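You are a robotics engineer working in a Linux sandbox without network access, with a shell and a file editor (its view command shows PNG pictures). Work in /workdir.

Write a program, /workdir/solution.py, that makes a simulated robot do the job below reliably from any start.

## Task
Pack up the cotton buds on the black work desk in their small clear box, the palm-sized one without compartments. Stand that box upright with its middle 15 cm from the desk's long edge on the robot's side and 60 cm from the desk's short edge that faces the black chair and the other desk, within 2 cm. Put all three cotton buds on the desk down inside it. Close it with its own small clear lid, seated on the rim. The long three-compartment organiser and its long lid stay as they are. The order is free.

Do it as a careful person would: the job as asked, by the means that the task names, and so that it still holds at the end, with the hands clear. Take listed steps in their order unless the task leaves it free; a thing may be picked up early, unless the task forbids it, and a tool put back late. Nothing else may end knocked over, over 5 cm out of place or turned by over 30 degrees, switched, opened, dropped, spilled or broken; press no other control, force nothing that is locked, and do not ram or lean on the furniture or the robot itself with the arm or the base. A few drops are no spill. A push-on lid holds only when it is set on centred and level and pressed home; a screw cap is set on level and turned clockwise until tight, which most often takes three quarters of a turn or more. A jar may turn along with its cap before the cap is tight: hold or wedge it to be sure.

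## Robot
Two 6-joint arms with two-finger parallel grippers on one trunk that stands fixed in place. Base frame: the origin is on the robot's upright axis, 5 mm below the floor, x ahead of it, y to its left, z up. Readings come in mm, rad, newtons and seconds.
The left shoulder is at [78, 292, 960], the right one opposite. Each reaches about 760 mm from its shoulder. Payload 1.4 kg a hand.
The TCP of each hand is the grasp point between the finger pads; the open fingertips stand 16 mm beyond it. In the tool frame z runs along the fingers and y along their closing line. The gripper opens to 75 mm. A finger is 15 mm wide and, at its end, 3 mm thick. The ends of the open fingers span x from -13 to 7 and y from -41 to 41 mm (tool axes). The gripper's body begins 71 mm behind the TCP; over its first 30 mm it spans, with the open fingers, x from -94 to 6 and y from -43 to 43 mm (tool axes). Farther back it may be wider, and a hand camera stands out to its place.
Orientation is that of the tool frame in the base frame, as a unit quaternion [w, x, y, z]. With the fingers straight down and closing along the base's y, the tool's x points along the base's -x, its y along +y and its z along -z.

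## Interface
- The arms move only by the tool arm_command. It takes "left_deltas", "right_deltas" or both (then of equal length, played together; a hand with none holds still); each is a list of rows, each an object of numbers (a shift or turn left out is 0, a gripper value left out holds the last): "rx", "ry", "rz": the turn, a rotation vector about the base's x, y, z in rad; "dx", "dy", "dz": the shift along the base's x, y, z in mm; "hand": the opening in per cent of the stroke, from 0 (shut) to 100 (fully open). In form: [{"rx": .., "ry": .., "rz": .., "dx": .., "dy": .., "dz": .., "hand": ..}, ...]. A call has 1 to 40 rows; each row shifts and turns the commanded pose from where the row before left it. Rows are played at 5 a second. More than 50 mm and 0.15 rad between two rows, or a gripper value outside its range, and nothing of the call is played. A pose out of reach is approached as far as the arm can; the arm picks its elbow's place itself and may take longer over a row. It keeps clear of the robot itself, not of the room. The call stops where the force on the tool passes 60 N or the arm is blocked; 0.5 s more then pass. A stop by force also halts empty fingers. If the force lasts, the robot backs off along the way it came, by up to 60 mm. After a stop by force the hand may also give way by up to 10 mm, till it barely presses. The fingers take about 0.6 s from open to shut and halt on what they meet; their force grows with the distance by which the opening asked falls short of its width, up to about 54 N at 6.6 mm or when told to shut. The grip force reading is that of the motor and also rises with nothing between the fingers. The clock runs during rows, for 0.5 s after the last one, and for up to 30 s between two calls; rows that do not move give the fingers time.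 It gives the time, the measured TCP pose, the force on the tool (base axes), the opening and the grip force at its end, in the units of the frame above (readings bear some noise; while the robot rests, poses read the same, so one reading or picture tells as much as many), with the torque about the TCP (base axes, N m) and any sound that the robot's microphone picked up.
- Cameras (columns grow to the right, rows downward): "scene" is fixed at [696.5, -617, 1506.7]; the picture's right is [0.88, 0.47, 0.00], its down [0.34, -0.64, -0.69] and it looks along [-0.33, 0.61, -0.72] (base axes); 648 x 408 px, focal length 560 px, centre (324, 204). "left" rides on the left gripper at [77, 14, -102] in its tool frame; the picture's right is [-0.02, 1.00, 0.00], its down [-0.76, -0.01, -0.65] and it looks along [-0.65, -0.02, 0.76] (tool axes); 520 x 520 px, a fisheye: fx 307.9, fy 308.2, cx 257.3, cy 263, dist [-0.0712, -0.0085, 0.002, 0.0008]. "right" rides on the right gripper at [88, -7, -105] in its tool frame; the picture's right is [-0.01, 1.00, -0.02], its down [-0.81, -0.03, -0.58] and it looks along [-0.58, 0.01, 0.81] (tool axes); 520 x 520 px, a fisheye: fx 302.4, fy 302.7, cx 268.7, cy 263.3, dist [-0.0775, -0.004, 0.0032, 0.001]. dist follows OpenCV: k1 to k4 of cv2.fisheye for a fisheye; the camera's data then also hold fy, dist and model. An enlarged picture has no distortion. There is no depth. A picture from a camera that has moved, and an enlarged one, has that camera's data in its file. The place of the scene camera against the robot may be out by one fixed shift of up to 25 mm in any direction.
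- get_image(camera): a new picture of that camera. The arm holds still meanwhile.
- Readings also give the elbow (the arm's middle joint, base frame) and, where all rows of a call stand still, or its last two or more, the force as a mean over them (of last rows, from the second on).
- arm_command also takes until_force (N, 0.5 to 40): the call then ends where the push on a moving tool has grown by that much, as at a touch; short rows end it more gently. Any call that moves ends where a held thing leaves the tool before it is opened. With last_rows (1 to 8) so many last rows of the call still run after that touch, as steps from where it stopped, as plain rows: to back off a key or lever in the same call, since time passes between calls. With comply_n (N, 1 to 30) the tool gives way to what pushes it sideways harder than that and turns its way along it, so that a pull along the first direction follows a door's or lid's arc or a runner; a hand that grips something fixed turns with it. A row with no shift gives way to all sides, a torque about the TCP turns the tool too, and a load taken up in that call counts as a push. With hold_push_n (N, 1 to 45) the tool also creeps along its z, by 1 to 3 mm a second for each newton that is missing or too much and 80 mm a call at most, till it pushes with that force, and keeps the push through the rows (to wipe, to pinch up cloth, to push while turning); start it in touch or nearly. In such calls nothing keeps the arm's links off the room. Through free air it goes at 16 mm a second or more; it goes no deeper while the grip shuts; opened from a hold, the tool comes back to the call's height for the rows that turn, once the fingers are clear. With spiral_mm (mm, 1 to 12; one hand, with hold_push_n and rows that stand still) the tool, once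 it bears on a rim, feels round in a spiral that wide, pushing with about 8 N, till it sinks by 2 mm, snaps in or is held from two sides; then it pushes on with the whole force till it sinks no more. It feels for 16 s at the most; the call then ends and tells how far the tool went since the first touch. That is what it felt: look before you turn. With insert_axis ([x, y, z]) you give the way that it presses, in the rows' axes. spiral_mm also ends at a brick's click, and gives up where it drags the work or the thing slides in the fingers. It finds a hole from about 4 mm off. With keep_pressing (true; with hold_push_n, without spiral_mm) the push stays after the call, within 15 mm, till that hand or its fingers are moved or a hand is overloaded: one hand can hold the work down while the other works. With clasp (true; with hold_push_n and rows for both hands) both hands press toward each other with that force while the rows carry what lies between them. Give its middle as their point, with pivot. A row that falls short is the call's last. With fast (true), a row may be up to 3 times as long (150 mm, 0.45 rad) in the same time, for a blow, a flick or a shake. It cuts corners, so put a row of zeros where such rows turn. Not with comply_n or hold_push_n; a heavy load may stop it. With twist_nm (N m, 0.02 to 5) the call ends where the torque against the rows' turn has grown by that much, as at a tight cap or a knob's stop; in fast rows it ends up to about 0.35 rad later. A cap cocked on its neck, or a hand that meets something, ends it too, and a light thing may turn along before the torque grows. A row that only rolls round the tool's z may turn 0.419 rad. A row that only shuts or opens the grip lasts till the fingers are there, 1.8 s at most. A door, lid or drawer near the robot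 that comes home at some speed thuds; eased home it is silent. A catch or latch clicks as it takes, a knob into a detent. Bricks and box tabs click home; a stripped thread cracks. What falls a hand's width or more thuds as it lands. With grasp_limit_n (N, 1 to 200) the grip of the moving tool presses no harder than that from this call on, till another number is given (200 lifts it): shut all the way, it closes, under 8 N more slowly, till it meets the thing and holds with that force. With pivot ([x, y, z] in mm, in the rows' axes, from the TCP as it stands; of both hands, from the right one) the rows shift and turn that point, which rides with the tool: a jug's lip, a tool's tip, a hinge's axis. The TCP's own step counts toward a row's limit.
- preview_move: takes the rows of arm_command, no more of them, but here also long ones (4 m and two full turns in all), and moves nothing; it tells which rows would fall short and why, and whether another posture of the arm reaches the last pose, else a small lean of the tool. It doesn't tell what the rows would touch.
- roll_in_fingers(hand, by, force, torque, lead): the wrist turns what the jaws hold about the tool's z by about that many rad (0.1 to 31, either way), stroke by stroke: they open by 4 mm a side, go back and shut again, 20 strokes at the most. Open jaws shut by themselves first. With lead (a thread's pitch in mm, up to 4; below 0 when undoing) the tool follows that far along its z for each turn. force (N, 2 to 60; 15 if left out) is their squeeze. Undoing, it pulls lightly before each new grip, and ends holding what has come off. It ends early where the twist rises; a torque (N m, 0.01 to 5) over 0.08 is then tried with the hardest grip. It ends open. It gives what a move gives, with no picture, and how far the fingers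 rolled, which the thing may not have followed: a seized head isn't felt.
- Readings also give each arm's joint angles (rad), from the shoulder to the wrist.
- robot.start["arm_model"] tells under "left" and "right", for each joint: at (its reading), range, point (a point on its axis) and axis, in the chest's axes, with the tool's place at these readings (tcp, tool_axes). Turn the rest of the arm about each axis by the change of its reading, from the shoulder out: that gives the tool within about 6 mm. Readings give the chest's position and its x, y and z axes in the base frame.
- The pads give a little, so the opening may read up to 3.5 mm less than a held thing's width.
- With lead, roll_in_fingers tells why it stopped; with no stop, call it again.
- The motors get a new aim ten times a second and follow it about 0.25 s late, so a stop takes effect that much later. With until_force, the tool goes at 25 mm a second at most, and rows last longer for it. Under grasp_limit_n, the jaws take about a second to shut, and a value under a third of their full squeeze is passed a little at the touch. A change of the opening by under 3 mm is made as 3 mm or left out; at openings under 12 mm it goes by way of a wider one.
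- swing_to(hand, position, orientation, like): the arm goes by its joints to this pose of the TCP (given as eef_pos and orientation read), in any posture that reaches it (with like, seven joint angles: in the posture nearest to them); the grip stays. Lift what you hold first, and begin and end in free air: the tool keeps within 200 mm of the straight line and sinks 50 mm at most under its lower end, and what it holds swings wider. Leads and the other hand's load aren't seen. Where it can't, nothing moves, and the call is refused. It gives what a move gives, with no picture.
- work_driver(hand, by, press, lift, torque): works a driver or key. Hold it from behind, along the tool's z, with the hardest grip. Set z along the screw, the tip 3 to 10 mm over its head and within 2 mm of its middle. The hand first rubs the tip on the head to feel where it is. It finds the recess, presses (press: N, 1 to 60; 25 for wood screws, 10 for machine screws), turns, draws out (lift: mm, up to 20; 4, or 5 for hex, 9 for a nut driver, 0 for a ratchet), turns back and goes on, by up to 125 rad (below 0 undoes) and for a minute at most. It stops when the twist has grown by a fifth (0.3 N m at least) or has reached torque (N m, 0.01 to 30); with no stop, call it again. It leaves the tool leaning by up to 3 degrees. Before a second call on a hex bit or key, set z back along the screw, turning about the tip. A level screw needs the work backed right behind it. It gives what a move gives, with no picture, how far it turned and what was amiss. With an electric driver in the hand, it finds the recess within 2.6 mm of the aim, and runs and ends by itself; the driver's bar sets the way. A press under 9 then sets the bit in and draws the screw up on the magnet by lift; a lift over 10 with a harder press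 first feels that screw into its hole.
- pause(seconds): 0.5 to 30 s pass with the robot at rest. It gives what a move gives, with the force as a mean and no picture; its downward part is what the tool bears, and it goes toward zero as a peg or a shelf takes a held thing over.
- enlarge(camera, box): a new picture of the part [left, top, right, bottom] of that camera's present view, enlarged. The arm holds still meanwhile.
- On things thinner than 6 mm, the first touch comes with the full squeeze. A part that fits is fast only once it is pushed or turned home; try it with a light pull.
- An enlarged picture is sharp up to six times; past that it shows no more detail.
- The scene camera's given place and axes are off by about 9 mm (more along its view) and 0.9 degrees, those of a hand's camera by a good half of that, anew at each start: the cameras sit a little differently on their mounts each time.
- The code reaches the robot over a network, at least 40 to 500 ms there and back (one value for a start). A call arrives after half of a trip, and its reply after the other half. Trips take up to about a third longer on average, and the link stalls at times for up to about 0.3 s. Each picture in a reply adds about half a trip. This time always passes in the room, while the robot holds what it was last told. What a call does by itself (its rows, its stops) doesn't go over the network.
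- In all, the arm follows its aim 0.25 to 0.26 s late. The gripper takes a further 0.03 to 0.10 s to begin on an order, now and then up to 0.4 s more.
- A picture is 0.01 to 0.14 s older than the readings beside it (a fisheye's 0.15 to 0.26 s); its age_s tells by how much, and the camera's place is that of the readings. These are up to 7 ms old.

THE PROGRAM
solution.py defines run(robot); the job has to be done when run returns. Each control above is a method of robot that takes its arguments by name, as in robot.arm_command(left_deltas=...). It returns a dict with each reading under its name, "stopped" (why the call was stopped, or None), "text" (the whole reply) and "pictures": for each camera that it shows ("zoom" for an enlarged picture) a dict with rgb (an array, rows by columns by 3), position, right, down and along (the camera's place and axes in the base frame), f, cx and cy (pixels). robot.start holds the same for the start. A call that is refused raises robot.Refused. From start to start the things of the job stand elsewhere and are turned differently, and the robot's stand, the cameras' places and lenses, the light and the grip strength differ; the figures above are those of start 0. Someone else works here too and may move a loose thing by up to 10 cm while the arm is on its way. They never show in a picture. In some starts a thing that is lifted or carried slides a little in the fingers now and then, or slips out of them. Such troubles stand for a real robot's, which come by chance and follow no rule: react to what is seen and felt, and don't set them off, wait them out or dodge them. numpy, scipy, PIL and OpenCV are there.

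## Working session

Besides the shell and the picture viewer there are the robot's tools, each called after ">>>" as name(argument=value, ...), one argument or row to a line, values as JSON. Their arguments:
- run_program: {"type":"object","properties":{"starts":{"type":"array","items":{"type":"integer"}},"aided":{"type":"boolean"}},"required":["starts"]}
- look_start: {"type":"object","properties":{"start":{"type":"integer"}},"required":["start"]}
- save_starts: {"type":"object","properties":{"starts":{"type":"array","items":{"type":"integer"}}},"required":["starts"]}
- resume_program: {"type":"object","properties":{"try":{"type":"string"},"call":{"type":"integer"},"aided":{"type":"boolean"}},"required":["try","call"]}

Start 0 reads:
t: 0.0
left_eef_pos: [275.7, 187.3, 1015.0]
left_orientation: [-0.002, -0.001, 1.0, -0.003]
left_contact_force: [0.7, -0.2, 0.2]
left_wrist_torque: [0.01, -0.02, -0.02]
left_grip_width: 74.9
left_gripper_force: 0.1
left_joint angles: [0.405, 0.049, 0.0, 1.637, 1.456, 1.564, 0.407]
left_elbow: [89.7, 286.9, 1224.1]
right_eef_pos: [276.7, -441.7, 964.9]
right_orientation: [0.001, 0.002, 1.0, -0.006]
right_contact_force: [-0.3, -1.2, -0.9]
right_wrist_torque: [-0.01, 0.01, -0.01]
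right_grip_width: 74.9
right_gripper_force: 0.1
right_joint angles: [-0.494, 0.089, 0.0, 1.792, 1.253, 1.581, -0.489]
right_elbow: [98.0, -319.9, 1223.0]
chest position: [-0.2, 0.0, 959.8]
chest axes: [[1.0, 0.0002, 0.0], [-0.0002, 1.0, 0.0], [0.0, 0.0, 1.0]]
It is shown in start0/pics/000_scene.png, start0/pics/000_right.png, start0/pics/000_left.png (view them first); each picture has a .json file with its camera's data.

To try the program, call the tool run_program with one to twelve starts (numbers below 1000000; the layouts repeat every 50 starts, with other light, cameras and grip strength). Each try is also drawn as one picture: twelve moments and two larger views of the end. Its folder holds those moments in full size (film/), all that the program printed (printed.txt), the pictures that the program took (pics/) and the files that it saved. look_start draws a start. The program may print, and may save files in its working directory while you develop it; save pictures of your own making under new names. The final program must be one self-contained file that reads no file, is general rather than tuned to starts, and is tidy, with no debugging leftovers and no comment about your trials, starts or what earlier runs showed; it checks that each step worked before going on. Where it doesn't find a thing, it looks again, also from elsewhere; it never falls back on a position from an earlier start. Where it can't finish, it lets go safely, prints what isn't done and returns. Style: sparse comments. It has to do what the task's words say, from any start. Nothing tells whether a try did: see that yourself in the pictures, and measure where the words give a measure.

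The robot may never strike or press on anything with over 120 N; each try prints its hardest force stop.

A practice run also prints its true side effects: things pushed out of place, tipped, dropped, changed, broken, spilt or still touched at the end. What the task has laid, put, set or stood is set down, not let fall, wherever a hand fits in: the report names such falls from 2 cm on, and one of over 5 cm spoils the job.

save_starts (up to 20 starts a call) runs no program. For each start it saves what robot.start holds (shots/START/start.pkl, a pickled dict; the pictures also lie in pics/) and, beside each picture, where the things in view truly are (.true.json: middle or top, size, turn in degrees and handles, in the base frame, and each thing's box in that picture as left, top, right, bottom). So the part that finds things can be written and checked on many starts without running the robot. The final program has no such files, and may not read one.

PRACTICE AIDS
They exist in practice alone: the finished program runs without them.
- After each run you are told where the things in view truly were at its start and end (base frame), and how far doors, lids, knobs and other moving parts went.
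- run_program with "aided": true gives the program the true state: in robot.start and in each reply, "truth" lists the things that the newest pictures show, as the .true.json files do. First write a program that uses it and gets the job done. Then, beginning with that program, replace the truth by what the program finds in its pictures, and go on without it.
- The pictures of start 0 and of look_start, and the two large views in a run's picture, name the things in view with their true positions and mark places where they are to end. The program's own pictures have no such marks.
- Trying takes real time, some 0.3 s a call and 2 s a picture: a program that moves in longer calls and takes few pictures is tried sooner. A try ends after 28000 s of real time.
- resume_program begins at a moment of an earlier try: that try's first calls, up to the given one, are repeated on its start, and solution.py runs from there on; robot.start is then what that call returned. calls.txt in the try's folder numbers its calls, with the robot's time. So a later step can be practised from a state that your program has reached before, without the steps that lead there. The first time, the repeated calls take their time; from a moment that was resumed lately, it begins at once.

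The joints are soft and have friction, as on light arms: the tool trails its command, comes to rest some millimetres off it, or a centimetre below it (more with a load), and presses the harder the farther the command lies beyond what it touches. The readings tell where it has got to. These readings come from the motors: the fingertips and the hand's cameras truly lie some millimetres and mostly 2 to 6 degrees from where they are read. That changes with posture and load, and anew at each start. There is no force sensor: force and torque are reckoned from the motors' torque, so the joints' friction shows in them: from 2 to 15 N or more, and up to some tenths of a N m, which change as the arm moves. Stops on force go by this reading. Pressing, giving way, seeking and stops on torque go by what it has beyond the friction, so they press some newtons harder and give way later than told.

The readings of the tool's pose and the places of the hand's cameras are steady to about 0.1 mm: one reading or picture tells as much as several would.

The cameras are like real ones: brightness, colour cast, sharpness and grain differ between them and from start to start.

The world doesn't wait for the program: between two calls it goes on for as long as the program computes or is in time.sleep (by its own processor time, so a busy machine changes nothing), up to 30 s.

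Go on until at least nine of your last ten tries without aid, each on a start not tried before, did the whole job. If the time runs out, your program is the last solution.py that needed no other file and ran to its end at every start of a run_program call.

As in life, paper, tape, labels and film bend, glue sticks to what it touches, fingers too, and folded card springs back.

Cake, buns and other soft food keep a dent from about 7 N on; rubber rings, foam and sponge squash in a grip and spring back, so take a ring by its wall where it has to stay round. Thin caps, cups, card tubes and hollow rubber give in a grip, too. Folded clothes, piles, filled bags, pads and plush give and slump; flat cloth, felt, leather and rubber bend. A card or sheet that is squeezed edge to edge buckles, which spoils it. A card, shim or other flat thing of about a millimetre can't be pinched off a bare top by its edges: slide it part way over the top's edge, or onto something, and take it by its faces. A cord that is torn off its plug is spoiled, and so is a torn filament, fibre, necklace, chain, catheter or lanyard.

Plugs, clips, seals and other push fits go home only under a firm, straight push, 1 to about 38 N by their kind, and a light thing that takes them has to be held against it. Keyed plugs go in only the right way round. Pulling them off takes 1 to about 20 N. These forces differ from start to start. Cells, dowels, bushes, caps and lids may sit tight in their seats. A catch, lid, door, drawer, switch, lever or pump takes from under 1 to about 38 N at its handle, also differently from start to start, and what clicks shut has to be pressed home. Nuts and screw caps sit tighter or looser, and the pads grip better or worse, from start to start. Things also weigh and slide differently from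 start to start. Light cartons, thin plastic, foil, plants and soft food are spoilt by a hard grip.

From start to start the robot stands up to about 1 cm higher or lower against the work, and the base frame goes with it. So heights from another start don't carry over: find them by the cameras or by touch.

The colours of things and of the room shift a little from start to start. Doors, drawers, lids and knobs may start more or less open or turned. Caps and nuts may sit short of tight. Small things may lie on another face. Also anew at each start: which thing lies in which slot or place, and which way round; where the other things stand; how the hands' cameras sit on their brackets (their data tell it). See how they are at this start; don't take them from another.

```bash
cd /workdir; ls -laR . | head -50; cat start0/pics/*.json; nproc; free -g; python3 -c "import cv2, scipy, numpy; print(cv2.__version__, scipy.__version__, numpy.__version__)"; pip list 2>/dev/null
```

```text
.:
total 16
drwxr-xr-x  4 agent agent 4096 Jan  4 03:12 .
drwxr-xr-x 22 root  root  4096 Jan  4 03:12 ..
drwxr-xr-x  2 agent agent 4096 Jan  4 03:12 pics
drwxr-xr-x  3 agent agent 4096 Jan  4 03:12 start0

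./pics:
total 8
drwxr-xr-x 2 agent agent 4096 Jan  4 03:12 .
drwxr-xr-x 4 agent agent 4096 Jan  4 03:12 ..

./start0:
total 12
drwxr-xr-x 3 agent agent 4096 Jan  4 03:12 .
drwxr-xr-x 4 agent agent 4096 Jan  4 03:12 ..
drwxr-xr-x 2 agent agent 4096 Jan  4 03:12 pics

./start0/pics:
total 1120
drwxr-xr-x 2 agent agent   4096 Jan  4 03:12 .
drwxr-xr-x 3 agent agent   4096 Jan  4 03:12 ..
-rw-r--r-- 1 agent agent    272 Jan  1  1970 000_left.json
-rw-r--r-- 1 agent agent 363891 Jan  1  1970 000_left.png
-rw-r--r-- 1 agent agent    272 Jan  1  1970 000_right.json
-rw-r--r-- 1 agent agent 376490 Jan  1  1970 000_right.png
-rw-r--r-- 1 agent agent    194 Jan  1  1970 000_scene.json
-rw-r--r-- 1 agent agent 383115 Jan  1  1970 000_scene.png
{"position": [198.3, 203.0, 1117.3], "right": [0.0189, 0.9998, -0.0102], "down": [0.762, -0.0078, 0.6475], "along": [0.6473, -0.0201, -0.762], "f": 307.9, "cx": 257.3, "cy": 263.0, "fy": 308.2, "dist": [-0.0712, -0.0085, 0.002, 0.0008], "model": "fisheye", "age_s": 0.233}{"position": [188.9, -447.3, 1067.7], "right": [0.0193, 0.9998, 0.0121], "down": [0.8109, -0.0226, 0.5848], "along": [0.585, -0.0014, -0.8111], "f": 302.4, "cx": 268.7, "cy": 263.3, "fy": 302.7, "dist": [-0.0775, -0.004, 0.0032, 0.001], "model": "fisheye", "age_s": 0.248}{"position": [696.5, -617.0, 1506.7], "right": [0.8823, 0.4706, 0.0], "down": [0.3394, -0.6363, -0.6927], "along": [-0.326, 0.6112, -0.7212], "f": 560.5, "cx": 324.0, "cy": 204.0, "age_s": 0.04}2
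               total        used        free      shared  buff/cache   available
Mem:               3           0           3           0           0           3
Swap:              0           0           0
4.12.0 1.16.1 2.3.5
```

View /workdir/start0/pics/000_scene.png

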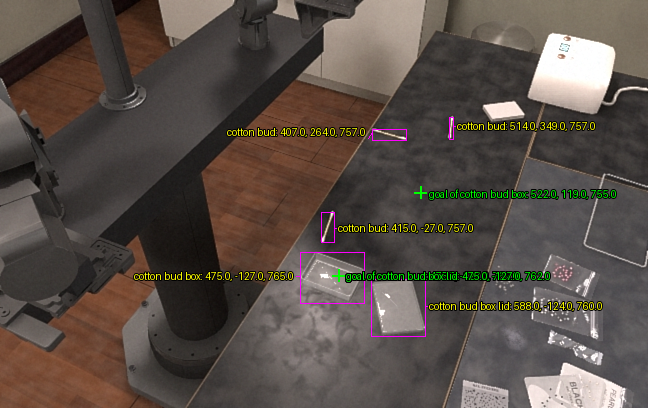

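View /workdir/start0/pics/000_right.png

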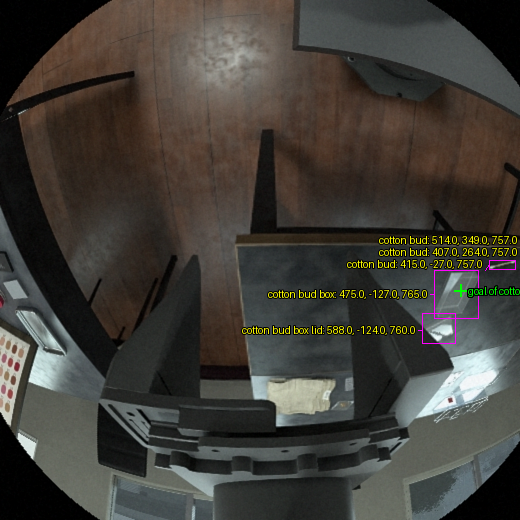

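View /workdir/start0/pics/000_left.png

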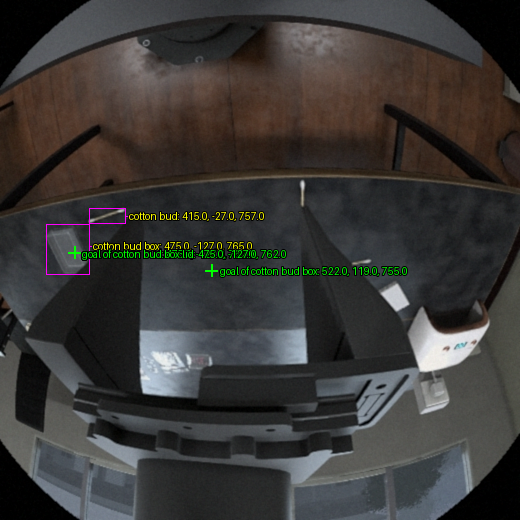

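>>> save_starts(
  starts=[0,1,2,3,4,5,6,7,8,9,10,11,12,13,14,15,16,17,18,19],
)

```text
shots/0: start.pkl, pics/000_scene.true.json, pics/000_right.true.json, pics/000_left.true.json
shots/1: start.pkl, pics/000_scene.true.json, pics/000_right.true.json, pics/000_left.true.json
shots/2: start.pkl, pics/000_scene.true.json, pics/000_right.true.json, pics/000_left.true.json
shots/3: start.pkl, pics/000_scene.true.json, pics/000_right.true.json, pics/000_left.true.json
shots/4: start.pkl, pics/000_scene.true.json, pics/000_right.true.json, pics/000_left.true.json
shots/5: start.pkl, pics/000_scene.true.json, pics/000_right.true.json, pics/000_left.true.json
shots/6: start.pkl, pics/000_scene.true.json, pics/000_right.true.json, pics/000_left.true.json
shots/7: start.pkl, pics/000_scene.true.json, pics/000_right.true.json, pics/000_left.true.json
shots/8: start.pkl, pics/000_scene.true.json, pics/000_right.true.json, pics/000_left.true.json
shots/9: start.pkl, pics/000_scene.true.json, pics/000_right.true.json, pics/000_left.true.json
shots/10: start.pkl, pics/000_scene.true.json, pics/000_right.true.json, pics/000_left.true.json
shots/11: start.pkl, pics/000_scene.true.json, pics/000_right.true.json, pics/000_left.true.json
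shots/12: start.pkl, pics/000_scene.true.json, pics/000_right.true.json, pics/000_left.true.json
shots/13: start.pkl, pics/000_scene.true.json, pics/000_right.true.json, pics/000_left.true.json
shots/14: start.pkl, pics/000_scene.true.json, pics/000_right.true.json, pics/000_left.true.json
shots/15: start.pkl, pics/000_scene.true.json, pics/000_right.true.json, pics/000_left.true.json
shots/16: start.pkl, pics/000_scene.true.json, pics/000_right.true.json, pics/000_left.true.json
shots/17: start.pkl, pics/000_scene.true.json, pics/000_right.true.json, pics/000_left.true.json
shots/18: start.pkl, pics/000_scene.true.json, pics/000_right.true.json, pics/000_left.true.json
shots/19: start.pkl, pics/000_scene.true.json, pics/000_right.true.json, pics/000_left.true.json
```

>>> look_start(
  start=1,
)

```text
t: 0.0
left_eef_pos: [301.0, 146.3, 1008.2]
left_orientation: [0.004, 0.002, 1.0, 0.002]
left_contact_force: [-0.6, 0.9, 0.2]
left_wrist_torque: [0.01, 0.01, -0.02]
left_grip_width: 75.0
left_gripper_force: 0.0
left_joint angles: [0.499, 0.199, 0.0, 1.492, 1.443, 1.578, 0.496]
left_elbow: [123.0, 265.1, 1219.0]
right_eef_pos: [345.6, -193.3, 969.8]
right_orientation: [0.003, 0.001, 1.0, -0.003]
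right_contact_force: [-0.2, -1.0, 0.3]
right_wrist_torque: [0.01, 0.01, 0.0]
right_grip_width: 75.0
right_gripper_force: 0.1
right_joint angles: [0.316, 0.281, 0.0, 1.543, 1.312, 1.578, 0.318]
right_elbow: [147.8, -271.1, 1214.1]
chest position: [0.2, -0.1, 960.0]
chest axes: [[1.0, -0.0002, 0.0], [0.0002, 1.0, 0.0], [0.0, 0.0, 1.0]]
pictures: runs/002_start1/pics/000_scene.png, runs/002_start1/pics/000_right.png, runs/002_start1/pics/000_left.png
```

```bash
cd /workdir; ls -R shots/0 runs; cat shots/0/pics/*.true.json; python3 -c "
import pickle
s=pickle.load(open('shots/0/start.pkl','rb'))
for k,v in s.items():
    if k=='pictures':
        for c,p in v.items(): print(c,{a:(b if a!='rgb' else b.shape) for a,b in p.items()})
    else: print(k,repr(v))
"
```

```text
runs:
002_start1

runs/002_start1:
pics

runs/002_start1/pics:
000_left.json
000_left.png
000_right.json
000_right.png
000_scene.json
000_scene.png

shots/0:
pics
start.pkl

shots/0/pics:
000_left.json
000_left.png
000_left.true.json
000_right.json
000_right.png
000_right.true.json
000_scene.json
000_scene.png
000_scene.true.json
{"time_s": 0.0, "things": [{"name": "cotton bud box", "centre": [475.0, -127.0, 765.0], "size": [88.0, 60.0, 20.0], "yaw": 4.0, "tilt": 0, "foot_top_z": [755.0, 775.0], "box": [46, 224, 89, 274]}, {"name": "work desk", "top": [731.0, 139.0, 755.0], "size": [1213.0, 712.0], "yaw": -87.0}, {"name": "cotton bud", "centre": [407.0, 264.0, 757.0], "size": [73.0, 5.0, 4.0], "yaw": -177.0, "tilt": 0, "foot_top_z": [755.0, 759.0]}, {"name": "cotton bud", "centre": [415.0, -27.0, 757.0], "size": [73.0, 5.0, 4.0], "yaw": -77.0, "tilt": 0, "foot_top_z": [755.0, 759.0], "box": [89, 208, 125, 223]}, {"name": "cotton bud", "centre": [514.0, 349.0, 757.0], "size": [73.0, 5.0, 4.0], "yaw": 104.0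, "tilt": 0, "foot_top_z": [755.0, 759.0]}, {"name": "cotton bud box lid", "centre": [588.0, -124.0, 760.0], "size": [95.0, 67.0, 9.0], "yaw": -56.0, "tilt": 0, "foot_top_z": [755.0, 764.0]}]}{"time_s": 0.0, "things": [{"name": "cotton bud box", "centre": [475.0, -127.0, 765.0], "size": [88.0, 60.0, 20.0], "yaw": 4.0, "tilt": 0, "foot_top_z": [755.0, 775.0], "box": [434, 270, 478, 318]}, {"name": "work desk", "top": [731.0, 139.0, 755.0], "size": [1213.0, 712.0], "yaw": -87.0}, {"name": "cotton bud", "centre": [407.0, 264.0, 757.0], "size": [73.0, 5.0, 4.0], "yaw": -177.0, "tilt": 0, "foot_top_z": [755.0, 759.0], "box": [557, 251, 569, 277]}, {"name": "cotton bud", "centre": [415.0, -27.0, 757.0], "size": [73.0, 5.0, 4.0], "yaw": -77.0, "tilt": 0, "foot_top_z": [755.0, 759.0], "box": [489, 260, 515, 269]}, {"name": "cotton bud", "centre": [514.0, 349.0, 757.0], "size": [73.0, 5.0, 4.0], "yaw": 104.0, "tilt": 0, "foot_top_z": [755.0, 759.0], "box": [551, 292, 563, 300]}, {"name": "cotton bud box lid", "centre": [588.0, -124.0, 760.0], "size": [95.0, 67.0, 9.0], "yaw": -56.0, "tilt": 0, "foot_top_z": [755.0, 764.0], "box": [422, 313, 455, 343]}]}{"time_s": 0.0, "things": [{"name": "cotton bud box", "centre": [475.0, -127.0, 765.0], "size": [88.0, 60.0, 20.0], "yaw": 4.0, "tilt": 0, "foot_top_z": [755.0, 775.0], "box": [300, 252, 364, 303]}, {"name": "work desk", "top": [731.0, 139.0, 755.0], "size": [1213.0, 712.0], "yaw": -87.0}, {"name": "cotton bud", "centre": [407.0, 264.0, 757.0], "size": [73.0, 5.0, 4.0], "yaw": -177.0, "tilt": 0, "foot_top_z": [755.0, 759.0], "box": [372, 129, 406, 140]}, {"name": "cotton bud", "centre": [415.0, -27.0, 757.0], "size": [73.0, 5.0, 4.0], "yaw": -77.0, "tilt": 0, "foot_top_z": [755.0, 759.0], "box": [321, 212, 334, 242]}, {"name": "cotton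 bud", "centre": [514.0, 349.0, 757.0], "size": [73.0, 5.0, 4.0], "yaw": 104.0, "tilt": 0, "foot_top_z": [755.0, 759.0], "box": [449, 117, 453, 139]}, {"name": "cotton bud box lid", "centre": [588.0, -124.0, 760.0], "size": [95.0, 67.0, 9.0], "yaw": -56.0, "tilt": 0, "foot_top_z": [755.0, 764.0], "box": [371, 279, 425, 336]}]}stopped None
text 't: 0.0\nleft_eef_pos: [275.7, 187.3, 1015.0]\nleft_orientation: [-0.002, -0.001, 1.0, -0.003]\nleft_contact_force: [0.7, -0.2, 0.2]\nleft_wrist_torque: [0.01, -0.02, -0.02]\nleft_grip_width: 74.9\nleft_gripper_force: 0.1\nleft_joint angles: [0.405, 0.049, 0.0, 1.637, 1.456, 1.564, 0.407]\nleft_elbow: [89.7, 286.9, 1224.1]\nright_eef_pos: [276.7, -441.7, 964.9]\nright_orientation: [0.001, 0.002, 1.0, -0.006]\nright_contact_force: [-0.3, -1.2, -0.9]\nright_wrist_torque: [-0.01, 0.01, -0.01]\nright_grip_width: 74.9\nright_gripper_force: 0.1\nright_joint angles: [-0.494, 0.089, 0.0, 1.792, 1.253, 1.581, -0.489]\nright_elbow: [98.0, -319.9, 1223.0]\nchest position: [-0.2, 0.0, 959.8]\nchest axes: [[1.0, 0.0002, 0.0], [-0.0002, 1.0, 0.0], [0.0, 0.0, 1.0]]'
t 0.0
left_eef_pos [275.7, 187.3, 1015.0]
left_orientation [-0.002, -0.001, 1.0, -0.003]
left_contact_force [0.7, -0.2, 0.2]
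left_wrist_torque [0.01, -0.02, -0.02]
left_grip_width 74.9
left_gripper_force 0.1
left_joint angles [0.405, 0.049, 0.0, 1.637, 1.456, 1.564, 0.407]
left_elbow [89.7, 286.9, 1224.1]
right_eef_pos [276.7, -441.7, 964.9]
right_orientation [0.001, 0.002, 1.0, -0.006]
right_contact_force [-0.3, -1.2, -0.9]
right_wrist_torque [-0.01, 0.01, -0.01]
right_grip_width 74.9
right_gripper_force 0.1
right_joint angles [-0.494, 0.089, 0.0, 1.792, 1.253, 1.581, -0.489]
right_elbow [98.0, -319.9, 1223.0]
chest position [-0.2, 0.0, 959.8]
chest axes [[1.0, 0.0002, 0.0], [-0.0002, 1.0, 0.0], [0.0, 0.0, 1.0]]
scene {'position': array([ 696.5, -617. , 1506.7]), 'right': array([0.8823, 0.4706, 0.    ]), 'down': array([ 0.3394, -0.6363, -0.6927]), 'along': array([-0.326 ,  0.6112, -0.7212]), 'f': 560.5, 'cx': 324.0, 'cy': 204.0, 'age_s': 0.04, 'rgb': (408, 648, 3)}
right {'position': array([ 188.9, -447.3, 1067.7]), 'right': array([0.0193, 0.9998, 0.0121]), 'down': array([ 0.8109, -0.0226,  0.5848]), 'along': array([ 0.585 , -0.0014, -0.8111]), 'f': 302.4, 'cx': 268.7, 'cy': 263.3, 'fy': 302.7, 'dist': array([-0.0775, -0.004 ,  0.0032,  0.001 ]), 'model': 'fisheye', 'age_s': 0.248, 'rgb': (520, 520, 3)}
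left {'position': array([ 198.3,  203. , 1117.3]), 'right': array([ 0.0189,  0.9998, -0.0102]), 'down': array([ 0.762 , -0.0078,  0.6475]), 'along': array([ 0.6473, -0.0201, -0.762 ]), 'f': 307.9, 'cx': 257.3, 'cy': 263.0, 'fy': 308.2, 'dist': array([-0.0712, -0.0085,  0.002 ,  0.0008]), 'model': 'fisheye', 'age_s': 0.233, 'rgb': (520, 520, 3)}
arm_model {'left': {'at': [0.40544, 0.04904, 0.0, 1.63625, 1.45595, 1.56347, 0.40666], 'range': [[-2.58309, 3.01942], [-1.53589, 2.05949], [0.0, 0.0], [0.03491, 3.05433], [-1.53589, 1.53589], [0.03491, 3.10669], [-2.05949, 2.05949]], 'point': [[60.0, 300.0, -40.9], [78.4, 292.1, 0.0], [78.4, 292.1, 0.0], [90.3, 287.0, 263.7], [320.2, 188.3, 295.3], [356.6, 172.7, 221.3], [320.2, 188.0, 186.0]], 'axis': [[0.0, 0.0, -1.0], [0.3944, 0.9189, 0.0], [0.0, 0.0, 0.0], [0.3944, 0.9189, 0.0], [0.3944, 0.9189, 0.0], [0.9189, -0.3944, 0.0003], [0.0026, 0.0069, 1.0]], 'slides': [False, False, False, False, False, False, False], 'tcp': [275.8, 187.1, 55.1], 'tool_axes': [[-1.0, -0.0012, 0.0026], [-0.0012, 1.0, -0.0069], [-0.0026, -0.0069, -1.0]]}, 'right': {'at': [-0.49323, 0.08866, 0.0, 1.79245, 1.2528, 1.58074, -0.48887], 'range': [[-2.58309, 3.01942], [-1.53589, 2.05949], [0.0, 0.0], [0.03491, 3.05433], [-1.53589, 1.53589], [0.03491, 3.10669], [-2.05949, 2.05949]], 'point': [[60.0, -300.0, -40.9], [77.6, -309.4, 0.0], [77.6, -309.4, 0.0], [98.2, -320.5, 263.0], [319.9, -439.6, 245.3], [355.1, -458.6, 171.6], [320.4, -440.4, 136.0]], 'axis': [[0.0, 0.0, 1.0], [0.4734, 0.8808, 0.0], [0.0, 0.0, 0.0], [0.4734, 0.8808, 0.0], [0.4734, 0.8808, 0.0], [-0.8808, 0.4734, -0.0076], [0.002, -0.0124, -0.9999]], 'slides': [False, False, False, False, False, False, False], 'tcp': [276.7, -441.8, 4.9], 'tool_axes': [[-1.0, 0.0044, -0.002], [0.0044, 0.9999, -0.0124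], [0.002, -0.0124, -0.9999]]}}
```

View /workdir/runs/002_start1/pics/000_scene.png

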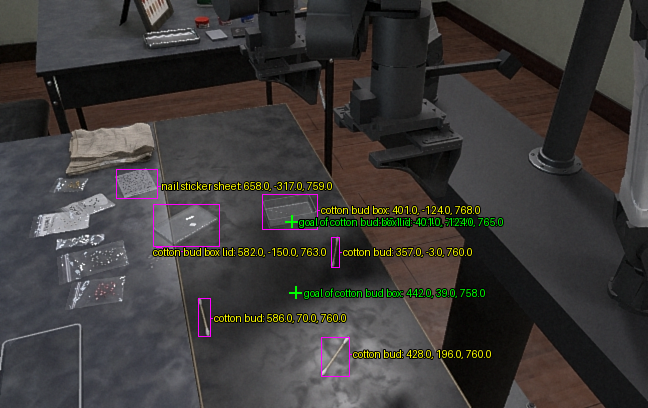

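>>> save_starts(
  starts=[20,21,22,23,24,25,26,27,28,29],
)

```text
shots/20: start.pkl, pics/000_scene.true.json, pics/000_right.true.json, pics/000_left.true.json
shots/21: start.pkl, pics/000_scene.true.json, pics/000_right.true.json, pics/000_left.true.json
shots/22: start.pkl, pics/000_scene.true.json, pics/000_right.true.json, pics/000_left.true.json
shots/23: start.pkl, pics/000_scene.true.json, pics/000_right.true.json, pics/000_left.true.json
shots/24: start.pkl, pics/000_scene.true.json, pics/000_right.true.json, pics/000_left.true.json
shots/25: start.pkl, pics/000_scene.true.json, pics/000_right.true.json, pics/000_left.true.json
shots/26: start.pkl, pics/000_scene.true.json, pics/000_right.true.json, pics/000_left.true.json
shots/27: start.pkl, pics/000_scene.true.json, pics/000_right.true.json, pics/000_left.true.json
shots/28: start.pkl, pics/000_scene.true.json, pics/000_right.true.json, pics/000_left.true.json
shots/29: start.pkl, pics/000_scene.true.json, pics/000_right.true.json, pics/000_left.true.json
```

```bash
cd /workdir; mkdir -p tmp; cat > tmp/ov.py <<'E'
import pickle, json, numpy as np, cv2, glob
for s in range(30):
    st=pickle.load(open(f'shots/{s}/start.pkl','rb'))
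    things={}
    for c in ['scene','left','right']:
        for t in json.load(open(f'shots/{s}/pics/000_{c}.true.json'))['things']:
            things[(t['name'],tuple(t.get('centre',t.get('top'))))]=t
    print('---',s,'cam',st['pictures']['scene']['position'],st['pictures']['scene']['f'],'L',st['left_eef_pos'],'R',st['right_eef_pos'])
    for (n,c),t in sorted(things.items()):
        print('   ',n,c,t['size'],t['yaw'],t.get('tilt'))
for k in range(0,30,6):
    ims=[]
    for s in range(k,k+6):
        st=pickle.load(open(f'shots/{s}/start.pkl','rb'))
        im=st['pictures']['scene']['rgb'][:,:,::-1].copy()
        cv2.putText(im,str(s),(5,20),0,0.7,(0,255,255),2)
        ims.append(im)
    cv2.imwrite(f'tmp/ov{k}.png',np.vstack([np.hstack(ims[i:i+2]) for i in (0,2,4)]))
E
python3 tmp/ov.py
```

```text
--- 0 cam [ 696.5 -617.  1506.7] 560.5 L [275.7, 187.3, 1015.0] R [276.7, -441.7, 964.9]
    cotton bud (407.0, 264.0, 757.0) [73.0, 5.0, 4.0] -177.0 0
    cotton bud (415.0, -27.0, 757.0) [73.0, 5.0, 4.0] -77.0 0
    cotton bud (514.0, 349.0, 757.0) [73.0, 5.0, 4.0] 104.0 0
    cotton bud box (475.0, -127.0, 765.0) [88.0, 60.0, 20.0] 4.0 0
    cotton bud box lid (588.0, -124.0, 760.0) [95.0, 67.0, 9.0] -56.0 0
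    work desk (731.0, 139.0, 755.0) [1213.0, 712.0] -87.0 None
--- 1 cam [ 598.3  629.  1376. ] 546.8 L [301.0, 146.3, 1008.2] R [345.6, -193.3, 969.8]
    cotton bud (357.0, -3.0, 760.0) [73.0, 5.0, 4.0] 64.0 0
    cotton bud (428.0, 196.0, 760.0) [73.0, 5.0, 4.0] -139.0 0
    cotton bud (586.0, 70.0, 760.0) [73.0, 5.0, 4.0] 91.0 0
    cotton bud box (401.0, -124.0, 768.0) [88.0, 60.0, 20.0] -3.0 0
    cotton bud box lid (582.0, -150.0, 763.0) [95.0, 67.0, 9.0] 29.0 0Traceback (most recent call last):
  File "/workdir/tmp/ov.py", line 10, in <module>
    print('   ',n,c,t['size'],t['yaw'],t.get('tilt'))
                    ~^^^^^^^^
KeyError: 'size'
```

```bash
cd /workdir; sed -i "s/t\['size'\],t\['yaw'\]/t.get('size'),t.get('yaw')/" tmp/ov.py; python3 tmp/ov.py
```

```text
--- 0 cam [ 696.5 -617.  1506.7] 560.5 L [275.7, 187.3, 1015.0] R [276.7, -441.7, 964.9]
    cotton bud (407.0, 264.0, 757.0) [73.0, 5.0, 4.0] -177.0 0
    cotton bud (415.0, -27.0, 757.0) [73.0, 5.0, 4.0] -77.0 0
    cotton bud (514.0, 349.0, 757.0) [73.0, 5.0, 4.0] 104.0 0
    cotton bud box (475.0, -127.0, 765.0) [88.0, 60.0, 20.0] 4.0 0
    cotton bud box lid (588.0, -124.0, 760.0) [95.0, 67.0, 9.0] -56.0 0
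    work desk (731.0, 139.0, 755.0) [1213.0, 712.0] -87.0 None
--- 1 cam [ 598.3  629.  1376. ] 546.8 L [301.0, 146.3, 1008.2] R [345.6, -193.3, 969.8]
    cotton bud (357.0, -3.0, 760.0) [73.0, 5.0, 4.0] 64.0 0
    cotton bud (428.0, 196.0, 760.0) [73.0, 5.0, 4.0] -139.0 0
    cotton bud (586.0, 70.0, 760.0) [73.0, 5.0, 4.0] 91.0 0
    cotton bud box (401.0, -124.0, 768.0) [88.0, 60.0, 20.0] -3.0 0
    cotton bud box lid (582.0, -150.0, 763.0) [95.0, 67.0, 9.0] 29.0 0
    nail sticker sheet (658.0, -317.0, 759.0) None None None
    practice tile (559.0, 397.0, 763.0) [75.0, 50.0, 10.0] -18.0 0
    work desk (652.0, 47.0, 758.0) [1213.0, 712.0] -91.0 None
--- 2 cam [ 909.1 -598.2 1411.2] 552.3 L [248.7, 110.3, 1025.3] R [267.2, -457.3, 963.2]
    cotton bud (387.0, 225.0, 754.0) [73.0, 5.0, 4.0] -58.0 0
    cotton bud (397.0, 28.0, 754.0) [73.0, 5.0, 4.0] 155.0 0
    cotton bud (637.0, 214.0, 754.0) [73.0, 5.0, 4.0] -149.0 0
    cotton bud box (471.0, -126.0, 762.0) [88.0, 60.0, 20.0] -2.0 0
    cotton bud box lid (674.0, -108.0, 757.0) [95.0, 67.0, 9.0] -126.0 0
    work desk (710.0, -6.0, 752.0) [1213.0, 712.0] -92.0 None
--- 3 cam [1015.7  332.8 1487.7] 522.6 L [316.4, 103.0, 965.7] R [262.5, -464.0, 963.5]
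    cotton bud (376.0, 126.0, 756.0) [73.0, 5.0, 4.0] 128.0 0
    cotton bud (468.0, -70.0, 756.0) [73.0, 5.0, 4.0] 62.0 0
    cotton bud (546.0, 321.0, 756.0) [73.0, 5.0, 4.0] -77.0 0
    cotton bud box (480.0, -187.0, 764.0) [88.0, 60.0, 20.0] 9.0 0
    cotton bud box lid (659.0, -92.0, 758.0) [95.0, 67.0, 9.0] 73.0 0
    work desk (681.0, 106.0, 754.0) [1213.0, 712.0] -84.0 None
--- 4 cam [ 875.3   52.1 1490.3] 451.0 L [269.4, 48.4, 959.5] R [320.3, -230.2, 958.9]
    cotton bud (376.0, 94.0, 750.0) [73.0, 5.0, 4.0] 142.0 0
    cotton bud (397.0, -155.0, 750.0) [73.0, 5.0, 4.0] -81.0 0
    cotton bud (591.0, 96.0, 750.0) [73.0, 5.0, 4.0] 161.0 0
    cotton bud box (416.0, -318.0, 758.0) [88.0, 60.0, 20.0] -1.0 0
    cotton bud box lid (589.0, -108.0, 752.0) [95.0, 67.0, 9.0] 150.0 0
    nail sticker sheet (668.0, -352.0, 748.0) None None None
    work desk (682.0, 13.0, 748.0) [1213.0, 712.0] -94.0 None
--- 5 cam [ 962.3 -310.5 1366. ] 471.5 L [264.6, 62.3, 1006.3] R [333.9, -208.4, 966.5]
    cotton bud (400.0, -117.0, 757.0) [73.0, 5.0, 4.0] -134.0 0
    cotton bud (407.0, 248.0, 757.0) [73.0, 5.0, 4.0] -117.0 0
    cotton bud (527.0, 183.0, 757.0) [73.0, 5.0, 4.0] -90.0 0
    cotton bud box (387.0, -257.0, 765.0) [88.0, 60.0, 20.0] -1.0 0
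    cotton bud box lid (603.0, -135.0, 760.0) [95.0, 67.0, 9.0] 61.0 0
    nail sticker sheet (704.0, -288.0, 756.0) None None None
    work desk (664.0, 75.0, 755.0) [1213.0, 712.0] -85.0 None
--- 6 cam [ 914. -158. 1318.] 506.4 L [270.7, 35.3, 954.2] R [353.2, -260.1, 954.1]
    black bead pouch (720.0, -344.0, 749.0) None None None
    cotton bud (338.0, -112.0, 744.0) [73.0, 5.0, 4.0] -31.0 0
    cotton bud (448.0, 74.0, 744.0) [73.0, 5.0, 4.0] 108.0 0
    cotton bud (540.0, 10.0, 744.0) [73.0, 5.0, 4.0] -68.0 0
    cotton bud box (380.0, -306.0, 752.0) [88.0, 60.0, 20.0] -7.0 0
    cotton bud box lid (478.0, -186.0, 747.0) [95.0, 67.0, 9.0] -66.0 0
    empty film wrapper (739.0, -254.0, 745.0) None None None
    nail sticker sheet (625.0, -398.0, 743.0) None None None
    silver stud pouch (724.0, -194.0, 745.0) None None None
    work desk (655.0, -34.0, 742.0) [1213.0, 712.0] -96.0 None
--- 7 cam [ 728.4  242.8 1529.6] 437.1 L [318.2, 106.1, 960.7] R [324.4, -224.0, 993.8]
    cotton bud (394.0, -155.0, 751.0) [73.0, 5.0, 4.0] 0.0 0
    cotton bud (455.0, 208.0, 751.0) [73.0, 5.0, 4.0] -4.0 0
    cotton bud (486.0, 151.0, 751.0) [73.0, 5.0, 4.0] 148.0 0
    cotton bud box (370.0, -222.0, 759.0) [88.0, 60.0, 20.0] -8.0 0
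    cotton bud box lid (519.0, -185.0, 753.0) [95.0, 67.0, 9.0] -82.0 0
    nail sticker sheet (661.0, -385.0, 750.0) None None None
    practice tile (616.0, 272.0, 754.0) [75.0, 50.0, 10.0] -16.0 0
    work desk (670.0, -20.0, 749.0) [1213.0, 712.0] -93.0 None
--- 8 cam [1172.9 -139.5 1378.8] 540.6 L [263.7, 65.3, 982.0] R [308.4, -541.6, 960.5]
    cotton bud (407.0, 234.0, 750.0) [73.0, 5.0, 4.0] -3.0 0
    cotton bud (435.0, -169.0, 750.0) [73.0, 5.0, 4.0] -131.0 0
    cotton bud (684.0, 153.0, 750.0) [73.0, 5.0, 4.0] -81.0 0
    cotton bud box (441.0, -249.0, 758.0) [88.0, 60.0, 20.0] 0.0 0
    cotton bud box lid (670.0, -28.0, 753.0) [95.0, 67.0, 9.0] -104.0 0
    work desk (706.0, 50.0, 748.0) [1213.0, 712.0] -89.0 None
--- 9 cam [ 835.1 -508.7 1455.5] 493.8 L [308.1, 131.7, 981.0] R [273.6, -445.1, 1005.9]
    cotton bud (318.0, 172.0, 750.0) [73.0, 5.0, 4.0] -79.0 0
    cotton bud (338.0, 47.0, 750.0) [73.0, 5.0, 4.0] 167.0 0
    cotton bud (386.0, 288.0, 750.0) [73.0, 5.0, 4.0] -74.0 0
    cotton bud box (376.0, -143.0, 758.0) [88.0, 60.0, 20.0] -1.0 0
    cotton bud box lid (616.0, -107.0, 752.0) [95.0, 67.0, 9.0] 23.0 0
    work desk (652.0, 134.0, 748.0) [1213.0, 712.0] -86.0 None
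--- 10 cam [ 564.9 -578.5 1433.5] 560.5 L [272.1, 32.4, 953.3] R [356.3, -254.1, 952.9]
    cotton bud (493.0, -169.0, 743.0) [73.0, 5.0, 4.0] -92.0 0
    cotton bud (589.0, 37.0, 743.0) [73.0, 5.0, 4.0] -33.0 0
    cotton bud (636.0, 151.0, 743.0) [73.0, 5.0, 4.0] 149.0 0
    cotton bud box (434.0, -250.0, 751.0) [88.0, 60.0, 20.0] -4.0 0
    cotton bud box lid (602.0, -188.0, 745.0) [95.0, 67.0, 9.0] -165.0 0
    nail sticker sheet (710.0, -416.0, 742.0) None None None
    work desk (733.0, -52.0, 741.0) [1213.0, 712.0] -95.0 None
--- 11 cam [ 826.1  304.1 1579.7] 515.5 L [318.3, 234.3, 1014.9] R [280.9, -435.4, 970.3]
    cotton bud (403.0, 184.0, 762.0) [73.0, 5.0, 4.0] 33.0 0
    cotton bud (418.0, 4.0, 762.0) [73.0, 5.0, 4.0] -152.0 0
    cotton bud (473.0, 293.0, 762.0) [73.0, 5.0, 4.0] 95.0 0
    cotton bud box (520.0, -109.0, 770.0) [88.0, 60.0, 20.0] -4.0 0
    cotton bud box lid (632.0, 102.0, 764.0) [95.0, 67.0, 9.0] 156.0 0
    practice tile (624.0, 423.0, 765.0) [75.0, 50.0, 10.0] 42.0 0
    work desk (716.0, 99.0, 760.0) [1213.0, 712.0] -88.0 None
--- 12 cam [1177.1 -261.8 1663.6] 560.5 L [317.7, 102.0, 961.8] R [301.5, -140.7, 1006.5]
    cotton bud (339.0, 61.0, 752.0) [73.0, 5.0, 4.0] 43.0 0
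    cotton bud (342.0, 238.0, 752.0) [73.0, 5.0, 4.0] -171.0 0
    cotton bud (421.0, 217.0, 752.0) [73.0, 5.0, 4.0] 132.0 0
    cotton bud box (336.0, -239.0, 760.0) [88.0, 60.0, 20.0] 3.0 0
    cotton bud box lid (538.0, -183.0, 754.0) [95.0, 67.0, 9.0] -39.0 0
    practice tile (556.0, 407.0, 755.0) [75.0, 50.0, 10.0] -26.0 0
    work desk (650.0, 59.0, 750.0) [1213.0, 712.0] -89.0 None
--- 13 cam [ 989.1 -447.9 1345.9] 560.5 L [301.3, 144.9, 1013.6] R [274.9, -443.8, 958.0]
    cotton bud (363.0, 76.0, 751.0) [73.0, 5.0, 4.0] -82.0 0
    cotton bud (460.0, 134.0, 751.0) [73.0, 5.0, 4.0] -8.0 0
    cotton bud (529.0, 320.0, 751.0) [73.0, 5.0, 4.0] -154.0 0
    cotton bud box (376.0, -102.0, 759.0) [88.0, 60.0, 20.0] 0.0 0
    cotton bud box lid (521.0, -116.0, 753.0) [95.0, 67.0, 9.0] -32.0 0
    practice tile (566.0, 402.0, 754.0) [75.0, 50.0, 10.0] -25.0 0
    work desk (660.0, 67.0, 749.0) [1213.0, 712.0] -91.0 None
--- 14 cam [ 951.2   91.5 1569.7] 470.7 L [301.8, 135.8, 968.3] R [366.9, -202.8, 969.3]
    cotton bud (432.0, -44.0, 760.0) [73.0, 5.0, 4.0] 15.0 0
    cotton bud (568.0, 172.0, 760.0) [73.0, 5.0, 4.0] -10.0 0
    cotton bud (602.0, 231.0, 760.0) [73.0, 5.0, 4.0] 131.0 0
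    cotton bud box (402.0, -243.0, 768.0) [88.0, 60.0, 20.0] 0.0 0
    cotton bud box lid (676.0, -178.0, 762.0) [95.0, 67.0, 9.0] -117.0 0
    nail sticker sheet (711.0, -342.0, 758.0) None None None
    work desk (736.0, 21.0, 758.0) [1213.0, 712.0] -95.0 None
--- 15 cam [ 941.3   80.7 1588.7] 496.4 L [288.3, 167.8, 980.8] R [277.8, -445.8, 952.6]
    cotton bud (307.0, 52.0, 745.0) [73.0, 5.0, 4.0] 101.0 0
    cotton bud (426.0, 228.0, 745.0) [73.0, 5.0, 4.0] -56.0 0
    cotton bud (634.0, 253.0, 745.0) [73.0, 5.0, 4.0] 102.0 0
    cotton bud box (457.0, -186.0, 753.0) [88.0, 60.0, 20.0] 7.0 0
    cotton bud box lid (533.0, 9.0, 748.0) [95.0, 67.0, 9.0] 26.0 0
    work desk (646.0, 149.0, 743.0) [1213.0, 712.0] -86.0 None
--- 16 cam [ 936.7  -61.1 1573.7] 558.0 L [297.6, 152.8, 970.8] R [273.1, -444.5, 968.2]
    cotton bud (376.0, 91.0, 761.0) [73.0, 5.0, 4.0] -75.0 0
    cotton bud (402.0, 329.0, 761.0) [73.0, 5.0, 4.0] 38.0 0
    cotton bud (608.0, 137.0, 761.0) [73.0, 5.0, 4.0] 154.0 0
    cotton bud box (462.0, -169.0, 769.0) [88.0, 60.0, 20.0] -1.0 0
    cotton bud box lid (524.0, -73.0, 764.0) [95.0, 67.0, 9.0] 94.0 0
    work desk (697.0, 145.0, 759.0) [1213.0, 712.0] -86.0 None
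--- 17 cam [ 926.4  367.8 1350.7] 488.0 L [376.7, 208.4, 961.0] R [301.9, -140.8, 1015.8]
    cotton bud (353.0, -100.0, 751.0) [73.0, 5.0, 4.0] -76.0 0
    cotton bud (408.0, 309.0, 751.0) [73.0, 5.0, 4.0] -114.0 0
    cotton bud (559.0, 142.0, 751.0) [73.0, 5.0, 4.0] -9.0 0
    cotton bud box (405.0, -206.0, 759.0) [88.0, 60.0, 20.0] 1.0 0
    cotton bud box lid (589.0, 38.0, 753.0) [95.0, 67.0, 9.0] 153.0 0
    pink bead pouch (727.0, 73.0, 752.0) None None None
    practice tile (606.0, 466.0, 754.0) [75.0, 50.0, 10.0] 2.0 0
    sixty second key (551.0, 589.0, 839.0) None None None
    work desk (639.0, 141.0, 749.0) [1213.0, 712.0] -84.0 None
--- 18 cam [1111.9   69.8 1423.3] 560.5 L [322.0, 225.4, 970.7] R [296.5, -403.2, 966.2]
    cotton bud (375.0, 103.0, 761.0) [73.0, 5.0, 4.0] 116.0 0
    cotton bud (408.0, 299.0, 761.0) [73.0, 5.0, 4.0] 129.0 0
    cotton bud (541.0, 387.0, 761.0) [73.0, 5.0, 4.0] 0.0 0
    cotton bud box (422.0, 20.0, 769.0) [88.0, 60.0, 20.0] 8.0 0
    cotton bud box lid (485.0, -90.0, 764.0) [95.0, 67.0, 9.0] 141.0 0
    practice tile (636.0, 441.0, 764.0) [75.0, 50.0, 10.0] 54.0 0
    work desk (708.0, 151.0, 759.0) [1213.0, 712.0] -86.0 None
--- 19 cam [1376.7  101.1 1483.1] 560.5 L [303.3, 140.0, 969.4] R [308.4, -124.8, 969.7]
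    cotton bud (363.0, 189.0, 760.0) [73.0, 5.0, 4.0] -132.0 0
    cotton bud (369.0, 2.0, 760.0) [73.0, 5.0, 4.0] -15.0 0
    cotton bud (580.0, 159.0, 760.0) [73.0, 5.0, 4.0] -103.0 0
    cotton bud box (441.0, -55.0, 768.0) [88.0, 60.0, 20.0] 6.0 0
    cotton bud box lid (596.0, -133.0, 763.0) [95.0, 67.0, 9.0] -51.0 0
    practice tile (627.0, 330.0, 763.0) [75.0, 50.0, 10.0] -28.0 0
    work desk (696.0, 48.0, 758.0) [1213.0, 712.0] -89.0 None
--- 20 cam [ 872.7  -88.9 1611.2] 499.0 L [268.4, 55.0, 970.3] R [222.1, -502.2, 1001.8]
    cotton bud (395.0, -194.0, 761.0) [73.0, 5.0, 4.0] -4.0 0
    cotton bud (402.0, 227.0, 761.0) [73.0, 5.0, 4.0] -176.0 0
    cotton bud (477.0, 161.0, 761.0) [73.0, 5.0, 4.0] -106.0 0
    cotton bud box (382.0, -318.0, 769.0) [88.0, 60.0, 20.0] -6.0 0
    cotton bud box lid (586.0, -252.0, 763.0) [95.0, 67.0, 9.0] 125.0 0
    work desk (690.0, -3.0, 759.0) [1213.0, 712.0] -95.0 None
--- 21 cam [1070.9  -96.1 1320.3] 501.1 L [262.1, 70.4, 968.7] R [347.0, -189.5, 969.0]
    cotton bud (368.0, -177.0, 760.0) [73.0, 5.0, 4.0] -118.0 0
    cotton bud (409.0, 229.0, 760.0) [73.0, 5.0, 4.0] 145.0 0
    cotton bud (576.0, 229.0, 760.0) [73.0, 5.0, 4.0] 117.0 0
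    cotton bud box (442.0, -271.0, 768.0) [88.0, 60.0, 20.0] -5.0 0
    cotton bud box lid (631.0, 31.0, 762.0) [95.0, 67.0, 9.0] -153.0 0
    nail sticker sheet (689.0, -331.0, 758.0) None None None
    work desk (699.0, 34.0, 758.0) [1213.0, 712.0] -93.0 None
--- 22 cam [ 763.9 -520.1 1354.2] 499.5 L [336.4, 205.5, 963.3] R [318.6, -96.3, 964.1]
    cotton bud (465.0, 264.0, 754.0) [73.0, 5.0, 4.0] 101.0 0
    cotton bud (509.0, -61.0, 754.0) [73.0, 5.0, 4.0] 90.0 0
    cotton bud (573.0, 230.0, 754.0) [73.0, 5.0, 4.0] 45.0 0
    cotton bud box (439.0, -20.0, 762.0) [88.0, 60.0, 20.0] -4.0 0
    cotton bud box lid (596.0, -145.0, 757.0) [95.0, 67.0, 9.0] 66.0 0
    practice tile (643.0, 389.0, 757.0) [75.0, 50.0, 10.0] 17.0 0
    work desk (720.0, 57.0, 752.0) [1213.0, 712.0] -90.0 None
--- 23 cam [ 996.8 -278.5 1560.7] 560.5 L [300.7, 140.4, 985.0] R [277.7, -444.3, 958.1]
    cotton bud (487.0, -61.0, 749.0) [73.0, 5.0, 4.0] -89.0 0
    cotton bud (494.0, 344.0, 749.0) [73.0, 5.0, 4.0] -92.0 0
    cotton bud (591.0, 332.0, 749.0) [73.0, 5.0, 4.0] 36.0 0
    cotton bud box (506.0, -165.0, 757.0) [88.0, 60.0, 20.0] 9.0 0
    cotton bud box lid (640.0, -64.0, 752.0) [95.0, 67.0, 9.0] 15.0 0
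    work desk (710.0, 134.0, 747.0) [1213.0, 712.0] -85.0 None
--- 24 cam [ 821.1 -255.  1510.5] 495.0 L [317.7, 107.1, 955.9] R [339.3, -201.3, 955.8]
    cotton bud (408.0, -44.0, 747.0) [73.0, 5.0, 4.0] -43.0 0
    cotton bud (435.0, 33.0, 747.0) [73.0, 5.0, 4.0] 104.0 0
    cotton bud (656.0, 44.0, 747.0) [73.0, 5.0, 4.0] 113.0 0
    cotton bud box (410.0, -224.0, 755.0) [88.0, 60.0, 20.0] -6.0 0
    cotton bud box lid (581.0, -101.0, 749.0) [95.0, 67.0, 9.0] 51.0 0
    nail sticker sheet (703.0, -324.0, 745.0) None None None
    work desk (713.0, 41.0, 745.0) [1213.0, 712.0] -93.0 None
--- 25 cam [1110.3   76.6 1503.5] 509.0 L [329.4, 217.5, 956.7] R [285.1, -428.9, 953.9]
    cotton bud (378.0, 333.0, 748.0) [73.0, 5.0, 4.0] -91.0 0
    cotton bud (430.0, 154.0, 748.0) [73.0, 5.0, 4.0] 67.0 0
    cotton bud (645.0, 189.0, 748.0) [73.0, 5.0, 4.0] 137.0 0
    cotton bud box (502.0, -128.0, 756.0) [88.0, 60.0, 20.0] 1.0 0
    cotton bud box lid (704.0, 41.0, 750.0) [95.0, 67.0, 9.0] 129.0 0
    practice tile (631.0, 431.0, 751.0) [75.0, 50.0, 10.0] -52.0 0
    work desk (727.0, 146.0, 746.0) [1213.0, 712.0] -87.0 None
--- 26 cam [1187.2   -8.4 1371.1] 560.5 L [291.4, 163.9, 1004.5] R [278.2, -440.8, 993.8]
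    cotton bud (412.0, 125.0, 748.0) [73.0, 5.0, 4.0] -49.0 0
    cotton bud (424.0, 27.0, 748.0) [73.0, 5.0, 4.0] 70.0 0
    cotton bud (651.0, 297.0, 748.0) [73.0, 5.0, 4.0] -64.0 0
    cotton bud box (455.0, -115.0, 756.0) [88.0, 60.0, 20.0] 7.0 0
    cotton bud box lid (626.0, 28.0, 750.0) [95.0, 67.0, 9.0] -115.0 0
    work desk (733.0, 137.0, 746.0) [1213.0, 712.0] -87.0 None
--- 27 cam [ 972.6 -506.6 1427.2] 556.1 L [298.9, 145.6, 1013.2] R [276.7, -440.9, 995.9]
    cotton bud (386.0, 57.0, 762.0) [73.0, 5.0, 4.0] 88.0 0
    cotton bud (464.0, 349.0, 762.0) [73.0, 5.0, 4.0] 126.0 0
    cotton bud (676.0, 253.0, 762.0) [73.0, 5.0, 4.0] 48.0 0
    cotton bud box (520.0, -187.0, 769.0) [88.0, 60.0, 20.0] 11.0 0
    cotton bud box lid (582.0, -16.0, 764.0) [95.0, 67.0, 9.0] -17.0 0
    work desk (729.0, 129.0, 760.0) [1213.0, 712.0] -84.0 None
--- 28 cam [ 624.5 -741.6 1434.1] 560.5 L [303.9, 135.1, 971.1] R [277.0, -440.7, 968.0]
    cotton bud (420.0, 58.0, 761.0) [73.0, 5.0, 4.0] -23.0 0
    cotton bud (463.0, 207.0, 761.0) [73.0, 5.0, 4.0] 115.0 0
    cotton bud (644.0, 277.0, 761.0) [73.0, 5.0, 4.0] -120.0 0
    cotton bud box (525.0, -59.0, 769.0) [88.0, 60.0, 20.0] 2.0 0
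    cotton bud box lid (689.0, -65.0, 764.0) [95.0, 67.0, 9.0] -83.0 0
    work desk (719.0, 25.0, 759.0) [1213.0, 712.0] -92.0 None
--- 29 cam [1091.6  152.2 1384.9] 482.7 L [307.9, 124.5, 956.8] R [272.8, -446.9, 1005.7]
    cotton bud (331.0, 59.0, 747.0) [73.0, 5.0, 4.0] -34.0 0
    cotton bud (433.0, 275.0, 747.0) [73.0, 5.0, 4.0] -111.0 0
    cotton bud (598.0, 291.0, 747.0) [73.0, 5.0, 4.0] 172.0 0
    cotton bud box (389.0, -180.0, 755.0) [88.0, 60.0, 20.0] 7.0 0
    cotton bud box lid (572.0, -117.0, 750.0) [95.0, 67.0, 9.0] 170.0 0
    practice tile (527.0, 425.0, 750.0) [75.0, 50.0, 10.0] -10.0 0
    work desk (660.0, 112.0, 745.0) [1213.0, 712.0] -84.0 None
```

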